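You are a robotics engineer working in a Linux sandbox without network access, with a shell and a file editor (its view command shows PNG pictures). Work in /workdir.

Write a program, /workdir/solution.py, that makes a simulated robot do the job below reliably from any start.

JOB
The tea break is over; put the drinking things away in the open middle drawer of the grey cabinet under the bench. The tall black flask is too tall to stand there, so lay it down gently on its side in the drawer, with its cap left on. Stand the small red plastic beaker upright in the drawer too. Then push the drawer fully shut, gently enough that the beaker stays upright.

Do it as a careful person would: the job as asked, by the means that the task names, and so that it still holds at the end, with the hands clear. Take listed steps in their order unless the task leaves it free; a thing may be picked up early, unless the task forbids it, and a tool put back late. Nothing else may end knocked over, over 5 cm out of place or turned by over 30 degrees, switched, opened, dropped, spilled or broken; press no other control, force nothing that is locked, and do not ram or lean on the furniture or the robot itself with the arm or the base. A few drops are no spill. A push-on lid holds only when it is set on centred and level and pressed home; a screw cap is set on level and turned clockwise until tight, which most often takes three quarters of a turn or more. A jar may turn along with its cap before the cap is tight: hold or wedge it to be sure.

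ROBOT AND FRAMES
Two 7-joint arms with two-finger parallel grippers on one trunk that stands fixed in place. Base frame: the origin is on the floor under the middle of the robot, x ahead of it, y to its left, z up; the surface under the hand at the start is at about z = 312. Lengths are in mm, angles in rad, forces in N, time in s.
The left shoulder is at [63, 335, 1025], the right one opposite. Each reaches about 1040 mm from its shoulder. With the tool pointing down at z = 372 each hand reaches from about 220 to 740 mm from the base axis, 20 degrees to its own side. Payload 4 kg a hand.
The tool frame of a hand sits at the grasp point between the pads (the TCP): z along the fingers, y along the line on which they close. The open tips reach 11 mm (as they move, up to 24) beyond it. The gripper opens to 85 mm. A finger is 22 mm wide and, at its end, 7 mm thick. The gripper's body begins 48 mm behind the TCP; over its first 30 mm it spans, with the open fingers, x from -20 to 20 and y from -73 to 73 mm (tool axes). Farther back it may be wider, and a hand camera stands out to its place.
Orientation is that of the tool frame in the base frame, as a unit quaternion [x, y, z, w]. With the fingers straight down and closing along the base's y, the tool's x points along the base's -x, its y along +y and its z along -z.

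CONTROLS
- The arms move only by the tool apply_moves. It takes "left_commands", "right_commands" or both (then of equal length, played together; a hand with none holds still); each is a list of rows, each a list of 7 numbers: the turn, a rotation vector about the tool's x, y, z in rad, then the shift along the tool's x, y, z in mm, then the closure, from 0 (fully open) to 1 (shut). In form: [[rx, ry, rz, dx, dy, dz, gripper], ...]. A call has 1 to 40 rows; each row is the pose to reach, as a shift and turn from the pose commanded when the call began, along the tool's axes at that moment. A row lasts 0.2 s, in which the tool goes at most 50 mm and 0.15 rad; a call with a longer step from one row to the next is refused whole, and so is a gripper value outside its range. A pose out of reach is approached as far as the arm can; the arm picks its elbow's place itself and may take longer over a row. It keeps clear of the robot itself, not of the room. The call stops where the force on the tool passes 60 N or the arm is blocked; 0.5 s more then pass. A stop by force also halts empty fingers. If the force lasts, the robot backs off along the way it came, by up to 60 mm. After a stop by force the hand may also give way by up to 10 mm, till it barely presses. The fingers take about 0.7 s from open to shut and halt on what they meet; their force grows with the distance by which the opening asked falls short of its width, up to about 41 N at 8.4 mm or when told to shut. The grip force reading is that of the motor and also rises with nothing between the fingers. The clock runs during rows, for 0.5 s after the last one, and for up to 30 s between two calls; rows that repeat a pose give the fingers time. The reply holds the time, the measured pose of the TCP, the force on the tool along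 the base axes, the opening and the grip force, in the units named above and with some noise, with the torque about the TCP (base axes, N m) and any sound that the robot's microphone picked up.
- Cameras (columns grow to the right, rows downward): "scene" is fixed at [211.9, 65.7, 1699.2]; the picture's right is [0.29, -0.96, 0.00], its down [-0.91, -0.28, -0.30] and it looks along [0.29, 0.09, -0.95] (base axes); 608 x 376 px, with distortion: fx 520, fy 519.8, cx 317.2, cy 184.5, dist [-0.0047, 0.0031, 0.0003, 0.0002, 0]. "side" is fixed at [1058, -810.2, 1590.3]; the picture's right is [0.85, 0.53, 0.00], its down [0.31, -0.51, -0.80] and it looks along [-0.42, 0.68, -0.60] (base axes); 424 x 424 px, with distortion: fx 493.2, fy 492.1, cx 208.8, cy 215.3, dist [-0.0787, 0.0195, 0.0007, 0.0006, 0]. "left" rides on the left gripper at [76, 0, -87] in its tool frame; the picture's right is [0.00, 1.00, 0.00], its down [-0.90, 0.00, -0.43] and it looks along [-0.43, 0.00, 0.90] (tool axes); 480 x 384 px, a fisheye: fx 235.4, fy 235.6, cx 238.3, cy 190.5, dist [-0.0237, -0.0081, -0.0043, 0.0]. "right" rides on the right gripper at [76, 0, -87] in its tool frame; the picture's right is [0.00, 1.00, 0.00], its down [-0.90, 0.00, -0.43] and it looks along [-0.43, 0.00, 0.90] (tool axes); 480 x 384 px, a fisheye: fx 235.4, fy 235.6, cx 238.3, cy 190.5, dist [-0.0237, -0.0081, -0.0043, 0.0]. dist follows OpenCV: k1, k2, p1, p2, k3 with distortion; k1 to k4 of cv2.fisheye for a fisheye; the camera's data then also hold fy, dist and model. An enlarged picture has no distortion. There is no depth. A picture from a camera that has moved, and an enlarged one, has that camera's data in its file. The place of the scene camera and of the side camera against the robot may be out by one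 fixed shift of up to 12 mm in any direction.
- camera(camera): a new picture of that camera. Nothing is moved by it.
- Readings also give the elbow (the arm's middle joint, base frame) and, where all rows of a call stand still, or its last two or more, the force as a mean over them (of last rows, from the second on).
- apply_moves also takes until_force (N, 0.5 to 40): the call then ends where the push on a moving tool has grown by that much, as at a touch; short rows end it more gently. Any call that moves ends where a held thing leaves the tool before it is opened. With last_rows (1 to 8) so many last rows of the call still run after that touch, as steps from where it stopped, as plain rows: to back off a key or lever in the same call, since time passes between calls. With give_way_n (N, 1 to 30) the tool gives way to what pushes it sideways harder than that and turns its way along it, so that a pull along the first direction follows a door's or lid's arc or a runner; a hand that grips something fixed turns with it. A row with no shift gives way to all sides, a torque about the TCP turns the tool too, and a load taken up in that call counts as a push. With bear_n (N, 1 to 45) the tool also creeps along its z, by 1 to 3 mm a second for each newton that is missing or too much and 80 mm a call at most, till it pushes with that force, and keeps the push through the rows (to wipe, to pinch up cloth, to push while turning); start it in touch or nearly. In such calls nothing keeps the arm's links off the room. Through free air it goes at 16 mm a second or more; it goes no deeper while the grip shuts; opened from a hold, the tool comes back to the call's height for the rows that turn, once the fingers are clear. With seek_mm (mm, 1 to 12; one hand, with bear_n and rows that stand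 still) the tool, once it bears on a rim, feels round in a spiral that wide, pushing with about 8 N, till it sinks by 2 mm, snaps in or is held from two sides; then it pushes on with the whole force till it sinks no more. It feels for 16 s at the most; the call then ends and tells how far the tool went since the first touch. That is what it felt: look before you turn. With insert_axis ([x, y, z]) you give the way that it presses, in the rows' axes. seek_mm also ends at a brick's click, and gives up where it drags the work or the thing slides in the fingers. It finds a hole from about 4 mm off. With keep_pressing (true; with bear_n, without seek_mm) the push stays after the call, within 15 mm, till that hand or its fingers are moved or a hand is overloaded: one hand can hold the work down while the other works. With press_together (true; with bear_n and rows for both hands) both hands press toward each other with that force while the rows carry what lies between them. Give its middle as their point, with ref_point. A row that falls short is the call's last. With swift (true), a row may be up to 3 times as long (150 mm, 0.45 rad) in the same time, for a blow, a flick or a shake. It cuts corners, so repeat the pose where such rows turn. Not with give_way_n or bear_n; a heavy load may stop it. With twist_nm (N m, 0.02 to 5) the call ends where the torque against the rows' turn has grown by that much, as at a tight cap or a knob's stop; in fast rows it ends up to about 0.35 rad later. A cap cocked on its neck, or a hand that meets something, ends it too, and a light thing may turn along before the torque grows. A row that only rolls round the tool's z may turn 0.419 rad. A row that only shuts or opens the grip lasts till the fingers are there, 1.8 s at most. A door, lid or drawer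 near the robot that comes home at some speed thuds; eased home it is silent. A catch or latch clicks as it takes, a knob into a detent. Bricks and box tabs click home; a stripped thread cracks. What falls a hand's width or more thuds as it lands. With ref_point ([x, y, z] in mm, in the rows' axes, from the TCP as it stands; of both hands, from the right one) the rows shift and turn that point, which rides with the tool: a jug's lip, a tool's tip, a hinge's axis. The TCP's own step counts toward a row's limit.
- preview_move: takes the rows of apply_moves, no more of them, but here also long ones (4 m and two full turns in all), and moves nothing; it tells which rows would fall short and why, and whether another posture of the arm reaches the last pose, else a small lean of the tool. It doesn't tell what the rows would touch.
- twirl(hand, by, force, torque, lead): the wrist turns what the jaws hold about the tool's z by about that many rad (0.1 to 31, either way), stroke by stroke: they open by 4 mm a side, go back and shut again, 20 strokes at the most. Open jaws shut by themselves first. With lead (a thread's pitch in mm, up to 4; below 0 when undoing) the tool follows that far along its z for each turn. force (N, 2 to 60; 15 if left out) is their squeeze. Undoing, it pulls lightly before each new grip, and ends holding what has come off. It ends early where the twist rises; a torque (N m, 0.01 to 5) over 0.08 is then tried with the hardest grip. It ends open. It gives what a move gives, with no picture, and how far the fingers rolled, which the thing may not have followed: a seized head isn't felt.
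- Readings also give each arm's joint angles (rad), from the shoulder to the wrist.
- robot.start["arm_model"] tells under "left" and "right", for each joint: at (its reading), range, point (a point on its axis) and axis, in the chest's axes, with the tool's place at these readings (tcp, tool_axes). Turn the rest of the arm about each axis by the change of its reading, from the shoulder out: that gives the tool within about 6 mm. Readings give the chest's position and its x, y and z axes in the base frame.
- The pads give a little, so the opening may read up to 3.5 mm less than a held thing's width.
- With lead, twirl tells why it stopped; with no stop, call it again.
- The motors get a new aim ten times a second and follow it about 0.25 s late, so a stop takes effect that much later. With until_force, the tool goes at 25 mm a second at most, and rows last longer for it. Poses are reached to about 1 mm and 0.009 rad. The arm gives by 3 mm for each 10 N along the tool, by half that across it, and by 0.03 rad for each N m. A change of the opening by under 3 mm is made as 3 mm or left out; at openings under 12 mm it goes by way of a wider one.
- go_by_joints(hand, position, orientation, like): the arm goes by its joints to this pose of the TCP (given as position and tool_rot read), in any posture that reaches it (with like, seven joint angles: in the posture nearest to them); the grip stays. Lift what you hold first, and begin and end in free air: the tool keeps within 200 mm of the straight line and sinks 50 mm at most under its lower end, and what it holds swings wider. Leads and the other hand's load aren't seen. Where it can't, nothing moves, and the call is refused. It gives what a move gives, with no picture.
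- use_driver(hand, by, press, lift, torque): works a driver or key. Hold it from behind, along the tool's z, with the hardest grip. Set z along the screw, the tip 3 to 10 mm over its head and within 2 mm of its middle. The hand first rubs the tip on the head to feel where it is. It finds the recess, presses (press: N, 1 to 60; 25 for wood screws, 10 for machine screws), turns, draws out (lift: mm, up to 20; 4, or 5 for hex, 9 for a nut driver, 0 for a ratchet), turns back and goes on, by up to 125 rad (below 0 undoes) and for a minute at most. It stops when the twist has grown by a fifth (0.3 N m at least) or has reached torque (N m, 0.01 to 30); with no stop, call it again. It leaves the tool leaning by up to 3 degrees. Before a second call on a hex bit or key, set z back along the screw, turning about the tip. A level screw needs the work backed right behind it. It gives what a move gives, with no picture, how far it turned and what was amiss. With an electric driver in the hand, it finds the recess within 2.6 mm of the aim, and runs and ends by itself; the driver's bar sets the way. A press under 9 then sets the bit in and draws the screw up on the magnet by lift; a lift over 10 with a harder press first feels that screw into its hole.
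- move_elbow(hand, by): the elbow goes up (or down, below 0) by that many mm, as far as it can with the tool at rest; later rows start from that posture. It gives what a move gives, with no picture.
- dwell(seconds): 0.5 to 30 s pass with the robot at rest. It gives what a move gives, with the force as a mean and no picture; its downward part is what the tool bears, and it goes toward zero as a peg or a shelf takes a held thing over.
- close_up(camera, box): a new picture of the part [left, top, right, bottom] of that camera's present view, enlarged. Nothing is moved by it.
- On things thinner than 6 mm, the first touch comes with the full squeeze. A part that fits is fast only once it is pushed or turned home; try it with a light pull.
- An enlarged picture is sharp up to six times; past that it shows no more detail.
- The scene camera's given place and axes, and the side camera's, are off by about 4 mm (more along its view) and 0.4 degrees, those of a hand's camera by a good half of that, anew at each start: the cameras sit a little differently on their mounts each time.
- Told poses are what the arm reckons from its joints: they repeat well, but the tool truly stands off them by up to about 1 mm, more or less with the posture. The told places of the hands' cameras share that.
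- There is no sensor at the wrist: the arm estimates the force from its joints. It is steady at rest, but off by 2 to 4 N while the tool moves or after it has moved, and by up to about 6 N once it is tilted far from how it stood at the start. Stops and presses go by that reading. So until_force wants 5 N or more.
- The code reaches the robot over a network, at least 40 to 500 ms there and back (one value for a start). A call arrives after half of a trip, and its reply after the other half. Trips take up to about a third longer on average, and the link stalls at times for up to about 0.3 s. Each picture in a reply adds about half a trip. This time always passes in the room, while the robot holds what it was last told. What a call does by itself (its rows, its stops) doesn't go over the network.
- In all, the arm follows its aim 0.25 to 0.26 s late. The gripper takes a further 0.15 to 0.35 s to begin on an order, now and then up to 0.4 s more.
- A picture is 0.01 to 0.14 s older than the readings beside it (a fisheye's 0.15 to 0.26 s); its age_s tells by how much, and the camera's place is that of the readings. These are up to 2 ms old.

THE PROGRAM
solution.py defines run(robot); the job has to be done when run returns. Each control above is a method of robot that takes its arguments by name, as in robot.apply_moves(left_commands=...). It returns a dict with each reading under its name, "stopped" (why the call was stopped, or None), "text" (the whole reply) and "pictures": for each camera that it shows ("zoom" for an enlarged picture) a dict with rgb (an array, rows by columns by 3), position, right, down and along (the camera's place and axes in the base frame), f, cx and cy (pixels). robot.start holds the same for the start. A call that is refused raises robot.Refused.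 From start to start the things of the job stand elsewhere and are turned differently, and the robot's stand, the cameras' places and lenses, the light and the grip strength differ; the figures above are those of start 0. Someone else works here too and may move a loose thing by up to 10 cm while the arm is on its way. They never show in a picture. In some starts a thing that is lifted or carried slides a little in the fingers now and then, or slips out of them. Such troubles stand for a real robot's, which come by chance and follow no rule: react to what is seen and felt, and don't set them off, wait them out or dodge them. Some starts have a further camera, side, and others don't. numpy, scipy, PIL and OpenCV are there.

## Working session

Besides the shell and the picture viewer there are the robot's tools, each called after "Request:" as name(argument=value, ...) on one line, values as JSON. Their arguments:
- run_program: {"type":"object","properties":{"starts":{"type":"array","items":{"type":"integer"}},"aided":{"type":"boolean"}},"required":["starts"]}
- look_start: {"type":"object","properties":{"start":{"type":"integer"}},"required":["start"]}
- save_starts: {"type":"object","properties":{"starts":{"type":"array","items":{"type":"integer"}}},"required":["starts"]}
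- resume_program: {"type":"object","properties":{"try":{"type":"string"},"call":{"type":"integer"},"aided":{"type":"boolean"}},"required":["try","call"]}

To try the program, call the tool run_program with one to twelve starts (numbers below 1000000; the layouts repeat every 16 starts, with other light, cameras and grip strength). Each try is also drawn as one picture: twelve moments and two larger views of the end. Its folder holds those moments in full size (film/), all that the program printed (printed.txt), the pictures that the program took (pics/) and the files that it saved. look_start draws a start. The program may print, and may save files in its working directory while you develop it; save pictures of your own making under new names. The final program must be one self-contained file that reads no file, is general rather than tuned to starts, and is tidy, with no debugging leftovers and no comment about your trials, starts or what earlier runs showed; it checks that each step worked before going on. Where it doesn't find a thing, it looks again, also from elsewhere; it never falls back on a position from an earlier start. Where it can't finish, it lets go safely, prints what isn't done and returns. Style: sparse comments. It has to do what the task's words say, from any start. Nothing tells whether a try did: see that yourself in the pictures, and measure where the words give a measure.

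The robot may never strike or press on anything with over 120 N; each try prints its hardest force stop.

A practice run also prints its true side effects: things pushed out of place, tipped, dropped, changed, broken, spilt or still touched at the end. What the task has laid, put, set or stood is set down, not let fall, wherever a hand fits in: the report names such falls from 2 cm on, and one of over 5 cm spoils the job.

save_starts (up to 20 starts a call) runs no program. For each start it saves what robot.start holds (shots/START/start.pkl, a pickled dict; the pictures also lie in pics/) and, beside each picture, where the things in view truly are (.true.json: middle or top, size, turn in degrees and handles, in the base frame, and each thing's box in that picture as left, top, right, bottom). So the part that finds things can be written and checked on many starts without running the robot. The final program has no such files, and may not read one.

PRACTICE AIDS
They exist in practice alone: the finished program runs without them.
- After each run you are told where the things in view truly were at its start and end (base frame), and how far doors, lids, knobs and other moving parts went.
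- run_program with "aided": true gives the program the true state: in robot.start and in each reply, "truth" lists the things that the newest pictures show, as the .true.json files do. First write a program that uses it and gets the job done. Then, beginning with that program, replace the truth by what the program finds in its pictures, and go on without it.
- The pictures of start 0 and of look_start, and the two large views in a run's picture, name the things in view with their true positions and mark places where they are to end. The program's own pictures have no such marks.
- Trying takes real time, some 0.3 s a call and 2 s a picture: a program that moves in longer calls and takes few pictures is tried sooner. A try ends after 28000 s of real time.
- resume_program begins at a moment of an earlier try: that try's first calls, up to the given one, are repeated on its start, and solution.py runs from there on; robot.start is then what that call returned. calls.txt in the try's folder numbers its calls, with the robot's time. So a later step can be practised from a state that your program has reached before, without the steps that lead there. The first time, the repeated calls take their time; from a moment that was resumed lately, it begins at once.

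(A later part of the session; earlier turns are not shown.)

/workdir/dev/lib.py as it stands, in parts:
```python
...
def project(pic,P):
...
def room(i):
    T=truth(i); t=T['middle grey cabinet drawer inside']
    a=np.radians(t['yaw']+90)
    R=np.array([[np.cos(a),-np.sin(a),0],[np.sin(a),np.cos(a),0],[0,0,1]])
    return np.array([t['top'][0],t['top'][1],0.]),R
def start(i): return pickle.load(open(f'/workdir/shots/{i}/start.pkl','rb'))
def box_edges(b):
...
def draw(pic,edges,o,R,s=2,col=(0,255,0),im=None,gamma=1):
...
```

Request:
run_program(starts=[15])

```text
start 15: the program ran to its end; ended at 102 s after 48 calls; force stops 0; side effects: none; picture: runs/005_start15/film.png
truly, at the start (base frame, mm): black flask middle [268.0, 587.0, 911.0], turned 83.0 degrees; middle grey cabinet drawer inside top [520.0, 433.0, 312.0], turned 0.0 degrees; red beaker middle [492.0, 671.0, 814.0], turned -47.0 degrees; middle grey cabinet drawer middle [520.0, 369.0, 348.0], slid to 400.0 (shut 0.0, open 455.0); flask cap middle [268.0, 587.0, 1035.0], turned 83.0 degrees
truly, at the end (base frame, mm): black flask middle [268.0, 587.0, 911.0], turned 83.0 degrees; middle grey cabinet drawer inside top [520.0, 433.0, 312.0], turned 0.0 degrees; red beaker middle [492.0, 671.0, 814.0], turned -47.0 degrees; middle grey cabinet drawer middle [520.0, 369.0, 348.0], slid to 400.0 (shut 0.0, open 455.0); flask cap middle [268.0, 587.0, 1035.0], turned 83.0 degrees
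truly, parts that move: middle grey cabinet drawer slides from 0 (shut) to 455 (open) mm: 400 at the start, 400 to 400 on the way, 400 at the end
 [-0.51   0.262 -0.215  1.679 -0.133  1.435  0.105] vs minnorm [ 0.    0.    0.01  0.   -0.   -0.    0.01] fk err [-0.1  0.3  0.5]
mv None [-0.386  0.215 -0.26   1.449  0.051  1.489  0.126] vs minnorm [ 0.01  0.    0.01 -0.01 -0.    0.01 -0.  ] fk err [-0.8  0.8 -0.1]
mv None [-0.367  0.279 -0.185  1.44   0.091  1.213 -0.124] vs minnorm [ 0.01 -0.    0.01  0.   -0.    0.    0.  ] fk err [-0.5  0.2 -0.3]
mv None [-0.375  0.208 -0.244  1.457  0.049  1.48   0.129] vs minnorm [ 0.   -0.01  0.01  0.01 -0.   -0.01  0.  ] fk err [ 0.2 -0.5  0.1]
refused it found no way there; nothing moved
refused it found no way there; nothing moved
target [-0.61  0.96 -0.33  2.68  0.42 -1.89  0.44]
refused it found no way there; nothing moved
mv None [-0.375  0.211 -0.244  1.454  0.047  1.482  0.127] vs minnorm [-0.  0.  0. -0. -0.  0. -0.] fk err [0.3 0.1 0.2]
mv None [-0.298  0.414 -0.23   1.239  0.272  1.492 -0.033] vs minnorm [-0.02  0.   -0.04  0.    0.02  0.   -0.01] fk err [-0.   0.3  0.2]
mv None [-0.401  0.213 -0.284  1.454  0.061  1.484  0.117] vs minnorm [ 0.01  0.    0.01 -0.    0.    0.   -0.  ] fk err [-0.4  0.3  0.1]
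mv None [-0.543  0.176 -0.236  1.613  0.003  1.559  0.403] vs minnorm [ 0.01 -0.    0.01 -0.   -0.01 -0.    0.  ] fk err [0.  0.8 0.1]
mv None [-0.387  0.216 -0.267  1.45   0.056  1.487  0.119] vs minnorm [ 0.01  0.    0.01 -0.   -0.    0.    0.  ] fk err [-0.4  0.   0.6]
refused it found no way there; nothing moved
refused it found no way there; nothing moved
target [-0.69  0.85 -0.31  2.08  0.78  0.33  2.87]
gj None dq 2.75 dt 8.7 [-0.016  0.004 -0.02  -0.001  0.031  0.01  -0.025] [ 0.  -0.3 -0. ] []
mv None [-0.702  0.85  -0.328  2.08   0.806  0.34   2.845] vs minnorm [ 0.  0.  0.  0.  0. -0. -0.] fk err [-0.7  0.4 -0.2]
mv None [-0.956  1.176 -0.567  1.798  1.026  0.585  2.906] vs minnorm [-0.1   0.05 -0.16 -0.    0.22  0.11 -0.17] fk err [-0.3  0.4  0.2]
mv None [-0.836  0.901 -0.529  2.075  1.07   0.468  2.606] vs minnorm [ 0.   -0.    0.    0.    0.    0.   -0.01] fk err [-0.1  0.2  0.3]
mv None [-1.134  1.077 -0.641  2.197  1.     0.363  2.766] vs minnorm [-0.    0.   -0.   -0.    0.01  0.   -0.  ] fk err [ 0.4 -0.3 -0.1]
mv None [-0.838  0.904 -0.531  2.077  1.082  0.468  2.594] vs minnorm [-0.    0.   -0.    0.    0.01  0.   -0.01] fk err [-0.2  0.   0. ]
gj None dq 0.33 dt 2.4 [-0.015  0.005 -0.025 -0.001  0.042  0.018 -0.044] [-0.6 -0.  -0.1] []
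gj None dq 0.09 dt 1.1 [-0.012  0.004 -0.022 -0.001  0.044  0.012 -0.045] [ 0.5 -0.4  0.2] []
```

```bash
cd /workdir; head -42 runs/005_start15/printed.txt
```

```text
target [-0.42  0.22 -0.31  1.45  0.07  1.48  3.26]
gj None dq 1.29 dt 5.2 [-0.455  0.114 -0.674 -0.014  0.209  0.033 -0.208] [ 0.3 -0.3  0.1] []
mv None [-0.876  0.33  -0.983  1.438  0.274  1.517  3.046] vs minnorm [-0. -0. -0.  0.  0.  0. -0.] fk err [-0.4  0.2  0.1]
mv None [-1.182  0.45  -1.323  1.798  0.504  1.187  2.81 ] vs minnorm [-0.18  0.16 -0.36 -0.    0.22  0.08 -0.23] fk err [-0.5  0.1  0.3]
mv None [-1.012  0.464 -1.316  1.433  0.445  1.58   2.873] vs minnorm [-0.  0. -0. -0. -0.  0.  0.] fk err [-0.2  0.3  0.2]
mv None [-1.494  0.497 -1.904  1.593  0.333  1.55   2.747] vs minnorm [ 0.15  0.17 -0.1  -0.    0.19  0.05 -0.24] fk err [ 0.2 -0.   0.6]
mv None [-1.03   0.559 -1.47   1.429  0.553  1.639  2.759] vs minnorm [ 0.    0.01 -0.01 -0.    0.01  0.01 -0.02] fk err [0.2 0.2 0.4]
gj None dq 1.21 dt 2.1 [-0.47   0.128 -0.717 -0.01   0.222  0.047 -0.245] [-0.2  0.1 -0.7] []
gj None dq 0.67 dt 1.0 [-0.464  0.121 -0.688 -0.016  0.213  0.038 -0.213] [-0.1 -0.1 -0.2] []
target [-1.    0.79 -1.79  1.43  0.79  1.82  2.51]
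gj None dq 0.79 dt 2.8 [-0.007 -0.012  0.014  0.001 -0.015 -0.014  0.014] [-0.1  0.2 -0.2] []
mv None [-1.002  0.775 -1.777  1.435  0.78   1.81   2.522] vs minnorm [ 0. -0.  0. -0.  0.  0.  0.] fk err [-0.3  0.3  0. ]
mv None [-0.82   0.826 -1.703  1.044  0.86   1.894  2.742] vs minnorm [ 0.   -0.01  0.02 -0.   -0.01 -0.    0.01] fk err [-0.2  0.5 -0.2]
mv None [-1.005  0.768 -1.772  1.44   0.778  1.803  2.524] vs minnorm [-0.    0.   -0.01  0.01  0.01 -0.   -0.01] fk err [-0.5  0.3 -0.1]
mv None [-0.817  0.536 -1.728  1.592  0.738  1.74   2.215] vs minnorm [ 0.01  0.01 -0.   -0.01  0.01  0.01 -0.  ] fk err [-0.4 -0.3 -0.3]
mv None [-1.002  0.773 -1.775  1.429  0.778  1.813  2.525] vs minnorm [-0.01  0.    0.   -0.   -0.01 -0.    0.01] fk err [-0.2 -0.   0.5]
gj None dq 0.07 dt 1.0 [-0.004 -0.013  0.018  0.    -0.014 -0.015  0.016] [-0.2  0.6 -0.6] []
gj None dq 0.07 dt 0.9 [ 0.    -0.012  0.015 -0.003 -0.01  -0.005  0.009] [0.3 0.3 0.1] []
target [-0.42  0.22 -0.31  1.45  0.07  1.48  0.11]
gj None dq 2.4 dt 7.9 [ 0.002  0.    -0.003 -0.002  0.003  0.001 -0.004] [0.5 0.6 0.1] []
mv None [-0.421  0.216 -0.311  1.452  0.068  1.485  0.11 ] vs minnorm [-0.  0.  0.  0.  0.  0.  0.] fk err [-0.6 -0.2  0.2]
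mv None [-0.213  0.461 -0.276  0.911  0.267  1.848 -0.007] vs minnorm [ 0.   -0.01  0.01  0.01 -0.01 -0.01  0.  ] fk err [-0.   0.2  0.4]
mv None [-0.412  0.213 -0.298  1.456  0.066  1.48   0.112] vs minnorm [ 0.01  0.    0.01 -0.    0.    0.   -0.  ] fk err [-0.4 -0.3 -0.6]
mv None [-0.515 -0.049 -0.236  1.686 -0.099  1.489  0.234] vs minnorm [ 0.01 -0.    0.01 -0.   -0.    0.    0.01] fk err [ 0.   0.5 -0. ]
mv None [-0.4    0.216 -0.283  1.45   0.058  1.487  0.124] vs minnorm [ 0.01  0.    0.01 -0.   -0.    0.01  0.01] fk err [-0.1  0.6  0.3]
gj None dq 0.06 dt 0.9 [-0.018 -0.001 -0.02   0.001  0.002 -0.002 -0.002] [-0.4 -0.3 -0.3] []
gj None dq 0.05 dt 0.9 [ 0.028 -0.005  0.032  0.002 -0.006 -0.002  0.001] [0.4 0.7 0.2] []
target [-0.01  0.97  0.52  2.7   0.36 -2.15 -0.25]
refused it found no way there; nothing moved
mv None [-0.394  0.213 -0.274  1.452  0.059  1.485  0.119] vs minnorm [-0.  0.  0. -0.  0.  0.  0.] fk err [-0.   0.3 -0.1]
mv None [-0.51   0.262 -0.215  1.679 -0.133  1.435  0.105] vs minnorm [ 0.    0.    0.01  0.   -0.   -0.    0.01] fk err [-0.1  0.3  0.5]
mv None [-0.386  0.215 -0.26   1.449  0.051  1.489  0.126] vs minnorm [ 0.01  0.    0.01 -0.01 -0.    0.01 -0.  ] fk err [-0.8  0.8 -0.1]
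mv None [-0.367  0.279 -0.185  1.44   0.091  1.213 -0.124] vs minnorm [ 0.01 -0.    0.01  0.   -0.    0.    0.  ] fk err [-0.5  0.2 -0.3]
mv None [-0.375  0.208 -0.244  1.457  0.049  1.48   0.129] vs minnorm [ 0.   -0.01  0.01  0.01 -0.   -0.01  0.  ] fk err [ 0.2 -0.5  0.1]
refused it found no way there; nothing moved
refused it found no way there; nothing moved
target [-0.61  0.96 -0.33  2.68  0.42 -1.89  0.44]
refused it found no way there; nothing moved
mv None [-0.375  0.211 -0.244  1.454  0.047  1.482  0.127] vs minnorm [-0.  0.  0. -0. -0.  0. -0.] fk err [0.3 0.1 0.2]
mv None [-0.298  0.414 -0.23   1.239  0.272  1.492 -0.033] vs minnorm [-0.02  0.   -0.04  0.    0.02  0.   -0.01] fk err [-0.   0.3  0.2]
mv None [-0.401  0.213 -0.284  1.454  0.061  1.484  0.117] vs minnorm [ 0.01  0.    0.01 -0.    0.    0.   -0.  ] fk err [-0.4  0.3  0.1]
mv None [-0.543  0.176 -0.236  1.613  0.003  1.559  0.403] vs minnorm [ 0.01 -0.    0.01 -0.   -0.01 -0.    0.  ] fk err [0.  0.8 0.1]
```

```bash
mkdir -p /workdir/src; cd /workdir/src; cat > a_head.py <<'E'
"""Lay the flask and stand the beaker in the open drawer, then push the drawer shut.

Lengths are in mm. The room frame has its origin on the floor under the middle of the
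cabinet's face, x into the cabinet, y to the left and z up. Its place is found in pictures.
"""
from collections import namedtuple
from itertools import product

import cv2
import numpy as np
from scipy.spatial.transform import Rotation

UP = np.array([0.0, 0.0, 1.0])
HANDS = ("left", "right")

BENCH_Z, BENCH_EDGE = 780.0, -50.0
DRAWER_Z, WALL_TOP, PANEL_TOP = 312.0, 420.0, 458.0
INNER_HALF, WALL, PANEL, PANEL_HALF = 165.5, 12.0, 18.0, 207.0
INNER_FRONT = 31.0

# Boxes are x0, x1, y0, y1, z0, z1: the furniture in the room frame, the trunk in the base frame.
FURNITURE = [
    (BENCH_EDGE - 3, 1000, -700, 2500, 690, BENCH_Z),
    (-30, 1000, 230, 2500, 0, 700),
    (-30, 1000, -700, -230, 0, 700),
    (0, 600, -230, 230, 0, 700),
    (-44, 0, -85, 85, 512, 526),  # top drawer's handle
    (-22, 284, -513, -107, BENCH_Z, 952),  # crate
    (285, 1000, -700, 350, BENCH_Z, 835),  # cases
    (265, 1000, 350, 2500, BENCH_Z, 885),
    (400, 1000, -700, 2500, BENCH_Z, 1020),
    (250, 1000, 950, 2500, BENCH_Z, 1400),
]
TRUNK = [
    (-75, 175, -465, 465, 685, 742),
    (-85, 85, -85, 85, 0, 700),
    (-230, 230, -230, 230, 0, 160),
    (-80, 0, -40, 40, 740, 1600),
    (-130, 110, -130, 130, 1440, 1700),
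]


class Setback(Exception):
    """A step did not work as planned."""


def unit(v):
    v = np.asarray(v, float)
    return v / (np.linalg.norm(v, axis=-1, keepdims=True) + 1e-12)


def heading(angle, dip=0.0):
    """Unit vector at this angle round z, dipping below the horizontal."""
    angle, dip = np.broadcast_arrays(angle, dip)
    return np.stack([np.cos(angle) * np.cos(dip), np.sin(angle) * np.cos(dip), -np.sin(dip)], -1)


def frame(z, x_hint):
    z = unit(z)
    y = unit(np.cross(z, x_hint))
    return np.stack([np.cross(y, z), y, z], -1)


def turn(rotvec):
    return Rotation.from_rotvec(rotvec).as_matrix()


def rotvec(matrix):
    return Rotation.from_matrix(matrix).as_rotvec()


class Room:
    """Where the cabinet stands, and how far its drawer is out."""

    def __init__(self, x, y, yaw, gap):
        self.origin = np.array([x, y, 0.0])
        self.yaw, self.gap = yaw, gap
        self.axes = turn(UP * yaw)

    def to_base(self, p):
        return np.asarray(p, float) @ self.axes.T + self.origin

    def to_room(self, p):
        return (np.asarray(p, float) - self.origin) @ self.axes

    @staticmethod
    def drawer_boxes(gap):
        outer = INNER_HALF + WALL
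        return [
            (-gap, PANEL - gap, -PANEL_HALF, PANEL_HALF, 280, PANEL_TOP),
            (-44 - gap, -gap, -85, 85, 361, 375),
            (-gap, INNER_FRONT - gap, -outer, outer, 280, WALL_TOP),
            (-gap, 50, INNER_HALF, outer, 280, WALL_TOP),
            (-gap, 50, -outer, -INNER_HALF, 280, WALL_TOP),
            (-gap, 50, -outer, outer, 280, DRAWER_Z),
        ]


E
cat > b_arm.py <<'E'
# ---------------------------------------------------------------- arms

def hand_balls(width):
    """Balls (x, y, z, radius) that cover the wrist, its cameras and the gripper, in the tool frame."""
    half = width / 2
    tip = 24 - 13 * (width / 85) ** 2
    balls = [(0, 0, -250, 56), (0, 0, -200, 48), (0, 0, -155, 48), (0, 0, -112, 46),
             (58, 27, -168, 36), (58, -27, -168, 36), (82, 0, -97, 27), (55, 0, -120, 24)]
    for s in (-1, 1):
        balls += [(0, s * (half + 4), tip - 11, 13), (0, s * (half + 7), tip - 29, 15),
                  (0, s * (0.75 * half + 20), tip - 52, 23), (0, s * (0.4 * half + 32), -76, 27)]
    return np.array(balls, float)


class Arm:
    """Kinematics of one arm, for many postures at once."""

    def __init__(self, start, hand):
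        model = start["arm_model"][hand]
        axes, chest = np.array(start["chest axes"]).T, np.array(start["chest position"])
        self.hand = hand
        self.side = 1 if hand == "left" else -1
        self.zero = np.array(model["at"])
        self.low, self.high = np.array(model["range"]).T
        self.points = np.array(model["point"]) @ axes.T + chest
        self.axes = unit(np.array(model["axis"]) @ axes.T)
        self.skew = np.cross(np.eye(3), self.axes[:, None])
        self.tcp = axes @ model["tcp"] + chest
        self.tool = axes @ np.array(model["tool_axes"]).T

    def forward(self, q):
        """TCP, tool axes, joint points and joint axes for postures q (n by 7)."""
        rot, shift = np.tile(np.eye(3), (len(q), 1, 1)), np.zeros((len(q), 3))
        points, axes = [], []
        for point, axis, k, angle in zip(self.points, self.axes, self.skew, (q - self.zero).T):
            points.append(rot @ point + shift)
            axes.append(rot @ axis)
            angle = angle[:, None, None]
            rot = rot @ (np.eye(3) + np.sin(angle) * k + (1 - np.cos(angle)) * (k @ k))
            shift = points[-1] - rot @ point
        return rot @ self.tcp + shift, rot @ self.tool, np.stack(points, 1), np.stack(axes, 1)

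    def solve(self, q, p, rot, rounds, damping=1e-4):
        """Least joint motion toward tool poses; also tells which of them were reached."""
        for k in range(rounds + 1):
            tcp, tool, points, axes = self.forward(q)
            error = np.hstack([(p - tcp) / 500, rotvec(rot @ tool.transpose(0, 2, 1))])
            if k == rounds:
                return q, np.abs(error).max(1) < 0.004
            jac = np.concatenate([np.cross(axes, tcp[:, None] - points) / 500, axes], 2)
            square = jac.transpose(0, 2, 1) @ jac + damping * np.eye(6)
            step = (jac @ np.linalg.solve(square, error[..., None]))[..., 0]
            step /= np.maximum(1, np.abs(step).max(1, keepdims=True) / 0.5)
            q = np.clip(q + step, self.low + 0.1, self.high - 0.1)

    def slack(self, q):
        """Angle left to the nearest joint limit."""
        return np.minimum(q - self.low, self.high - q).min(-1)

    def balls(self, q, tool_balls):
        """Centres and radii of balls over the upper arm (5), the forearm (5) and the hand."""
        tcp, tool, points, _ = self.forward(q)
        shoulder, elbow, wrist = points[:, 1, None], points[:, 3, None], points[:, 5, None]
        share = np.linspace(0.2, 1, 5)[:, None]
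        centres = np.concatenate([shoulder + share * (elbow - shoulder), elbow + share * (wrist - elbow),
                                  tcp[:, None] + tool_balls[:, :3] @ tool.transpose(0, 2, 1)], 1)
        radii = np.r_[68, 60, 62, 70, 78, 68, 54, 50, 60, 68, tool_balls[:, 3]]
        return centres, radii, tool

    def post(self):
        """Balls over the arm's foot and shoulder."""
        shoulder = self.points[1]
        return np.array([[*self.points[0, :2], shoulder[2] - drop, radius]
                         for drop, radius in ((0, 78), (70, 66), (140, 56), (210, 58))])


E
cd /workdir/dev; cat ../src/a_head.py ../src/b_arm.py > tmp_s.py; cat > ov2.py <<'E'
from lib import *
import tmp_s as S
ims=[]
def sph(im,p,C,r,s,col):
    for c,rr in zip(C,r):
        d=c-p['position']; L=np.linalg.norm(d)
        if L<rr: continue
        F=S.frame(d,[0.1,0.2,1]); a=np.linspace(0,6.283,30); sn=rr/L
        P=p['position']+ (np.stack([np.cos(a)*sn,np.sin(a)*sn,np.full(30,np.sqrt(1-sn*sn))],1)@F.T)*1000
        if ((P-p['position'])@p['along']).min()<50: continue
        uv=(project(p,P)+.5)*s-.5
        cv2.polylines(im,[np.round(uv*16).astype(np.int32)],True,col,1,cv2.LINE_AA,4)
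for i,cam in ((14,'side'),(15,'side'),(11,'side'),(9,'side'),(13,'scene'),(6,'scene')):
    st=start(i); p=st['pictures'][cam]; o,R=room(i); o=o+R@[136,0,0]; s=640/p['rgb'].shape[1]
    im=draw(p,sum((box_edges(b) for b in S.TRUNK),[]),np.zeros(3),np.eye(3),s=s,col=(255,0,0),gamma=.6)
    im=draw(p,sum((box_edges(b) for b in S.FURNITURE[5:]),[]),o,R,s=s,col=(255,255,0),im=im)
    for h in S.HANDS:
        a=S.Arm(st,h); C,r,_=a.balls(np.array([st[h+'_joint angles']]),S.hand_balls(85))
        sph(im,p,C[0],r,s,(0,255,0)); b=a.post(); sph(im,p,b[:,:3],b[:,3],s,(0,200,255))
    c=np.zeros((640,640,3),np.uint8); c[:im.shape[0],:640]=im[:640,:640]; ims.append(c)
Image.fromarray(np.vstack([np.hstack(ims[i*3:i*3+3]) for i in range(2)])).save('m.png')
E
python3 ov2.py
```

```text
(no output)
```

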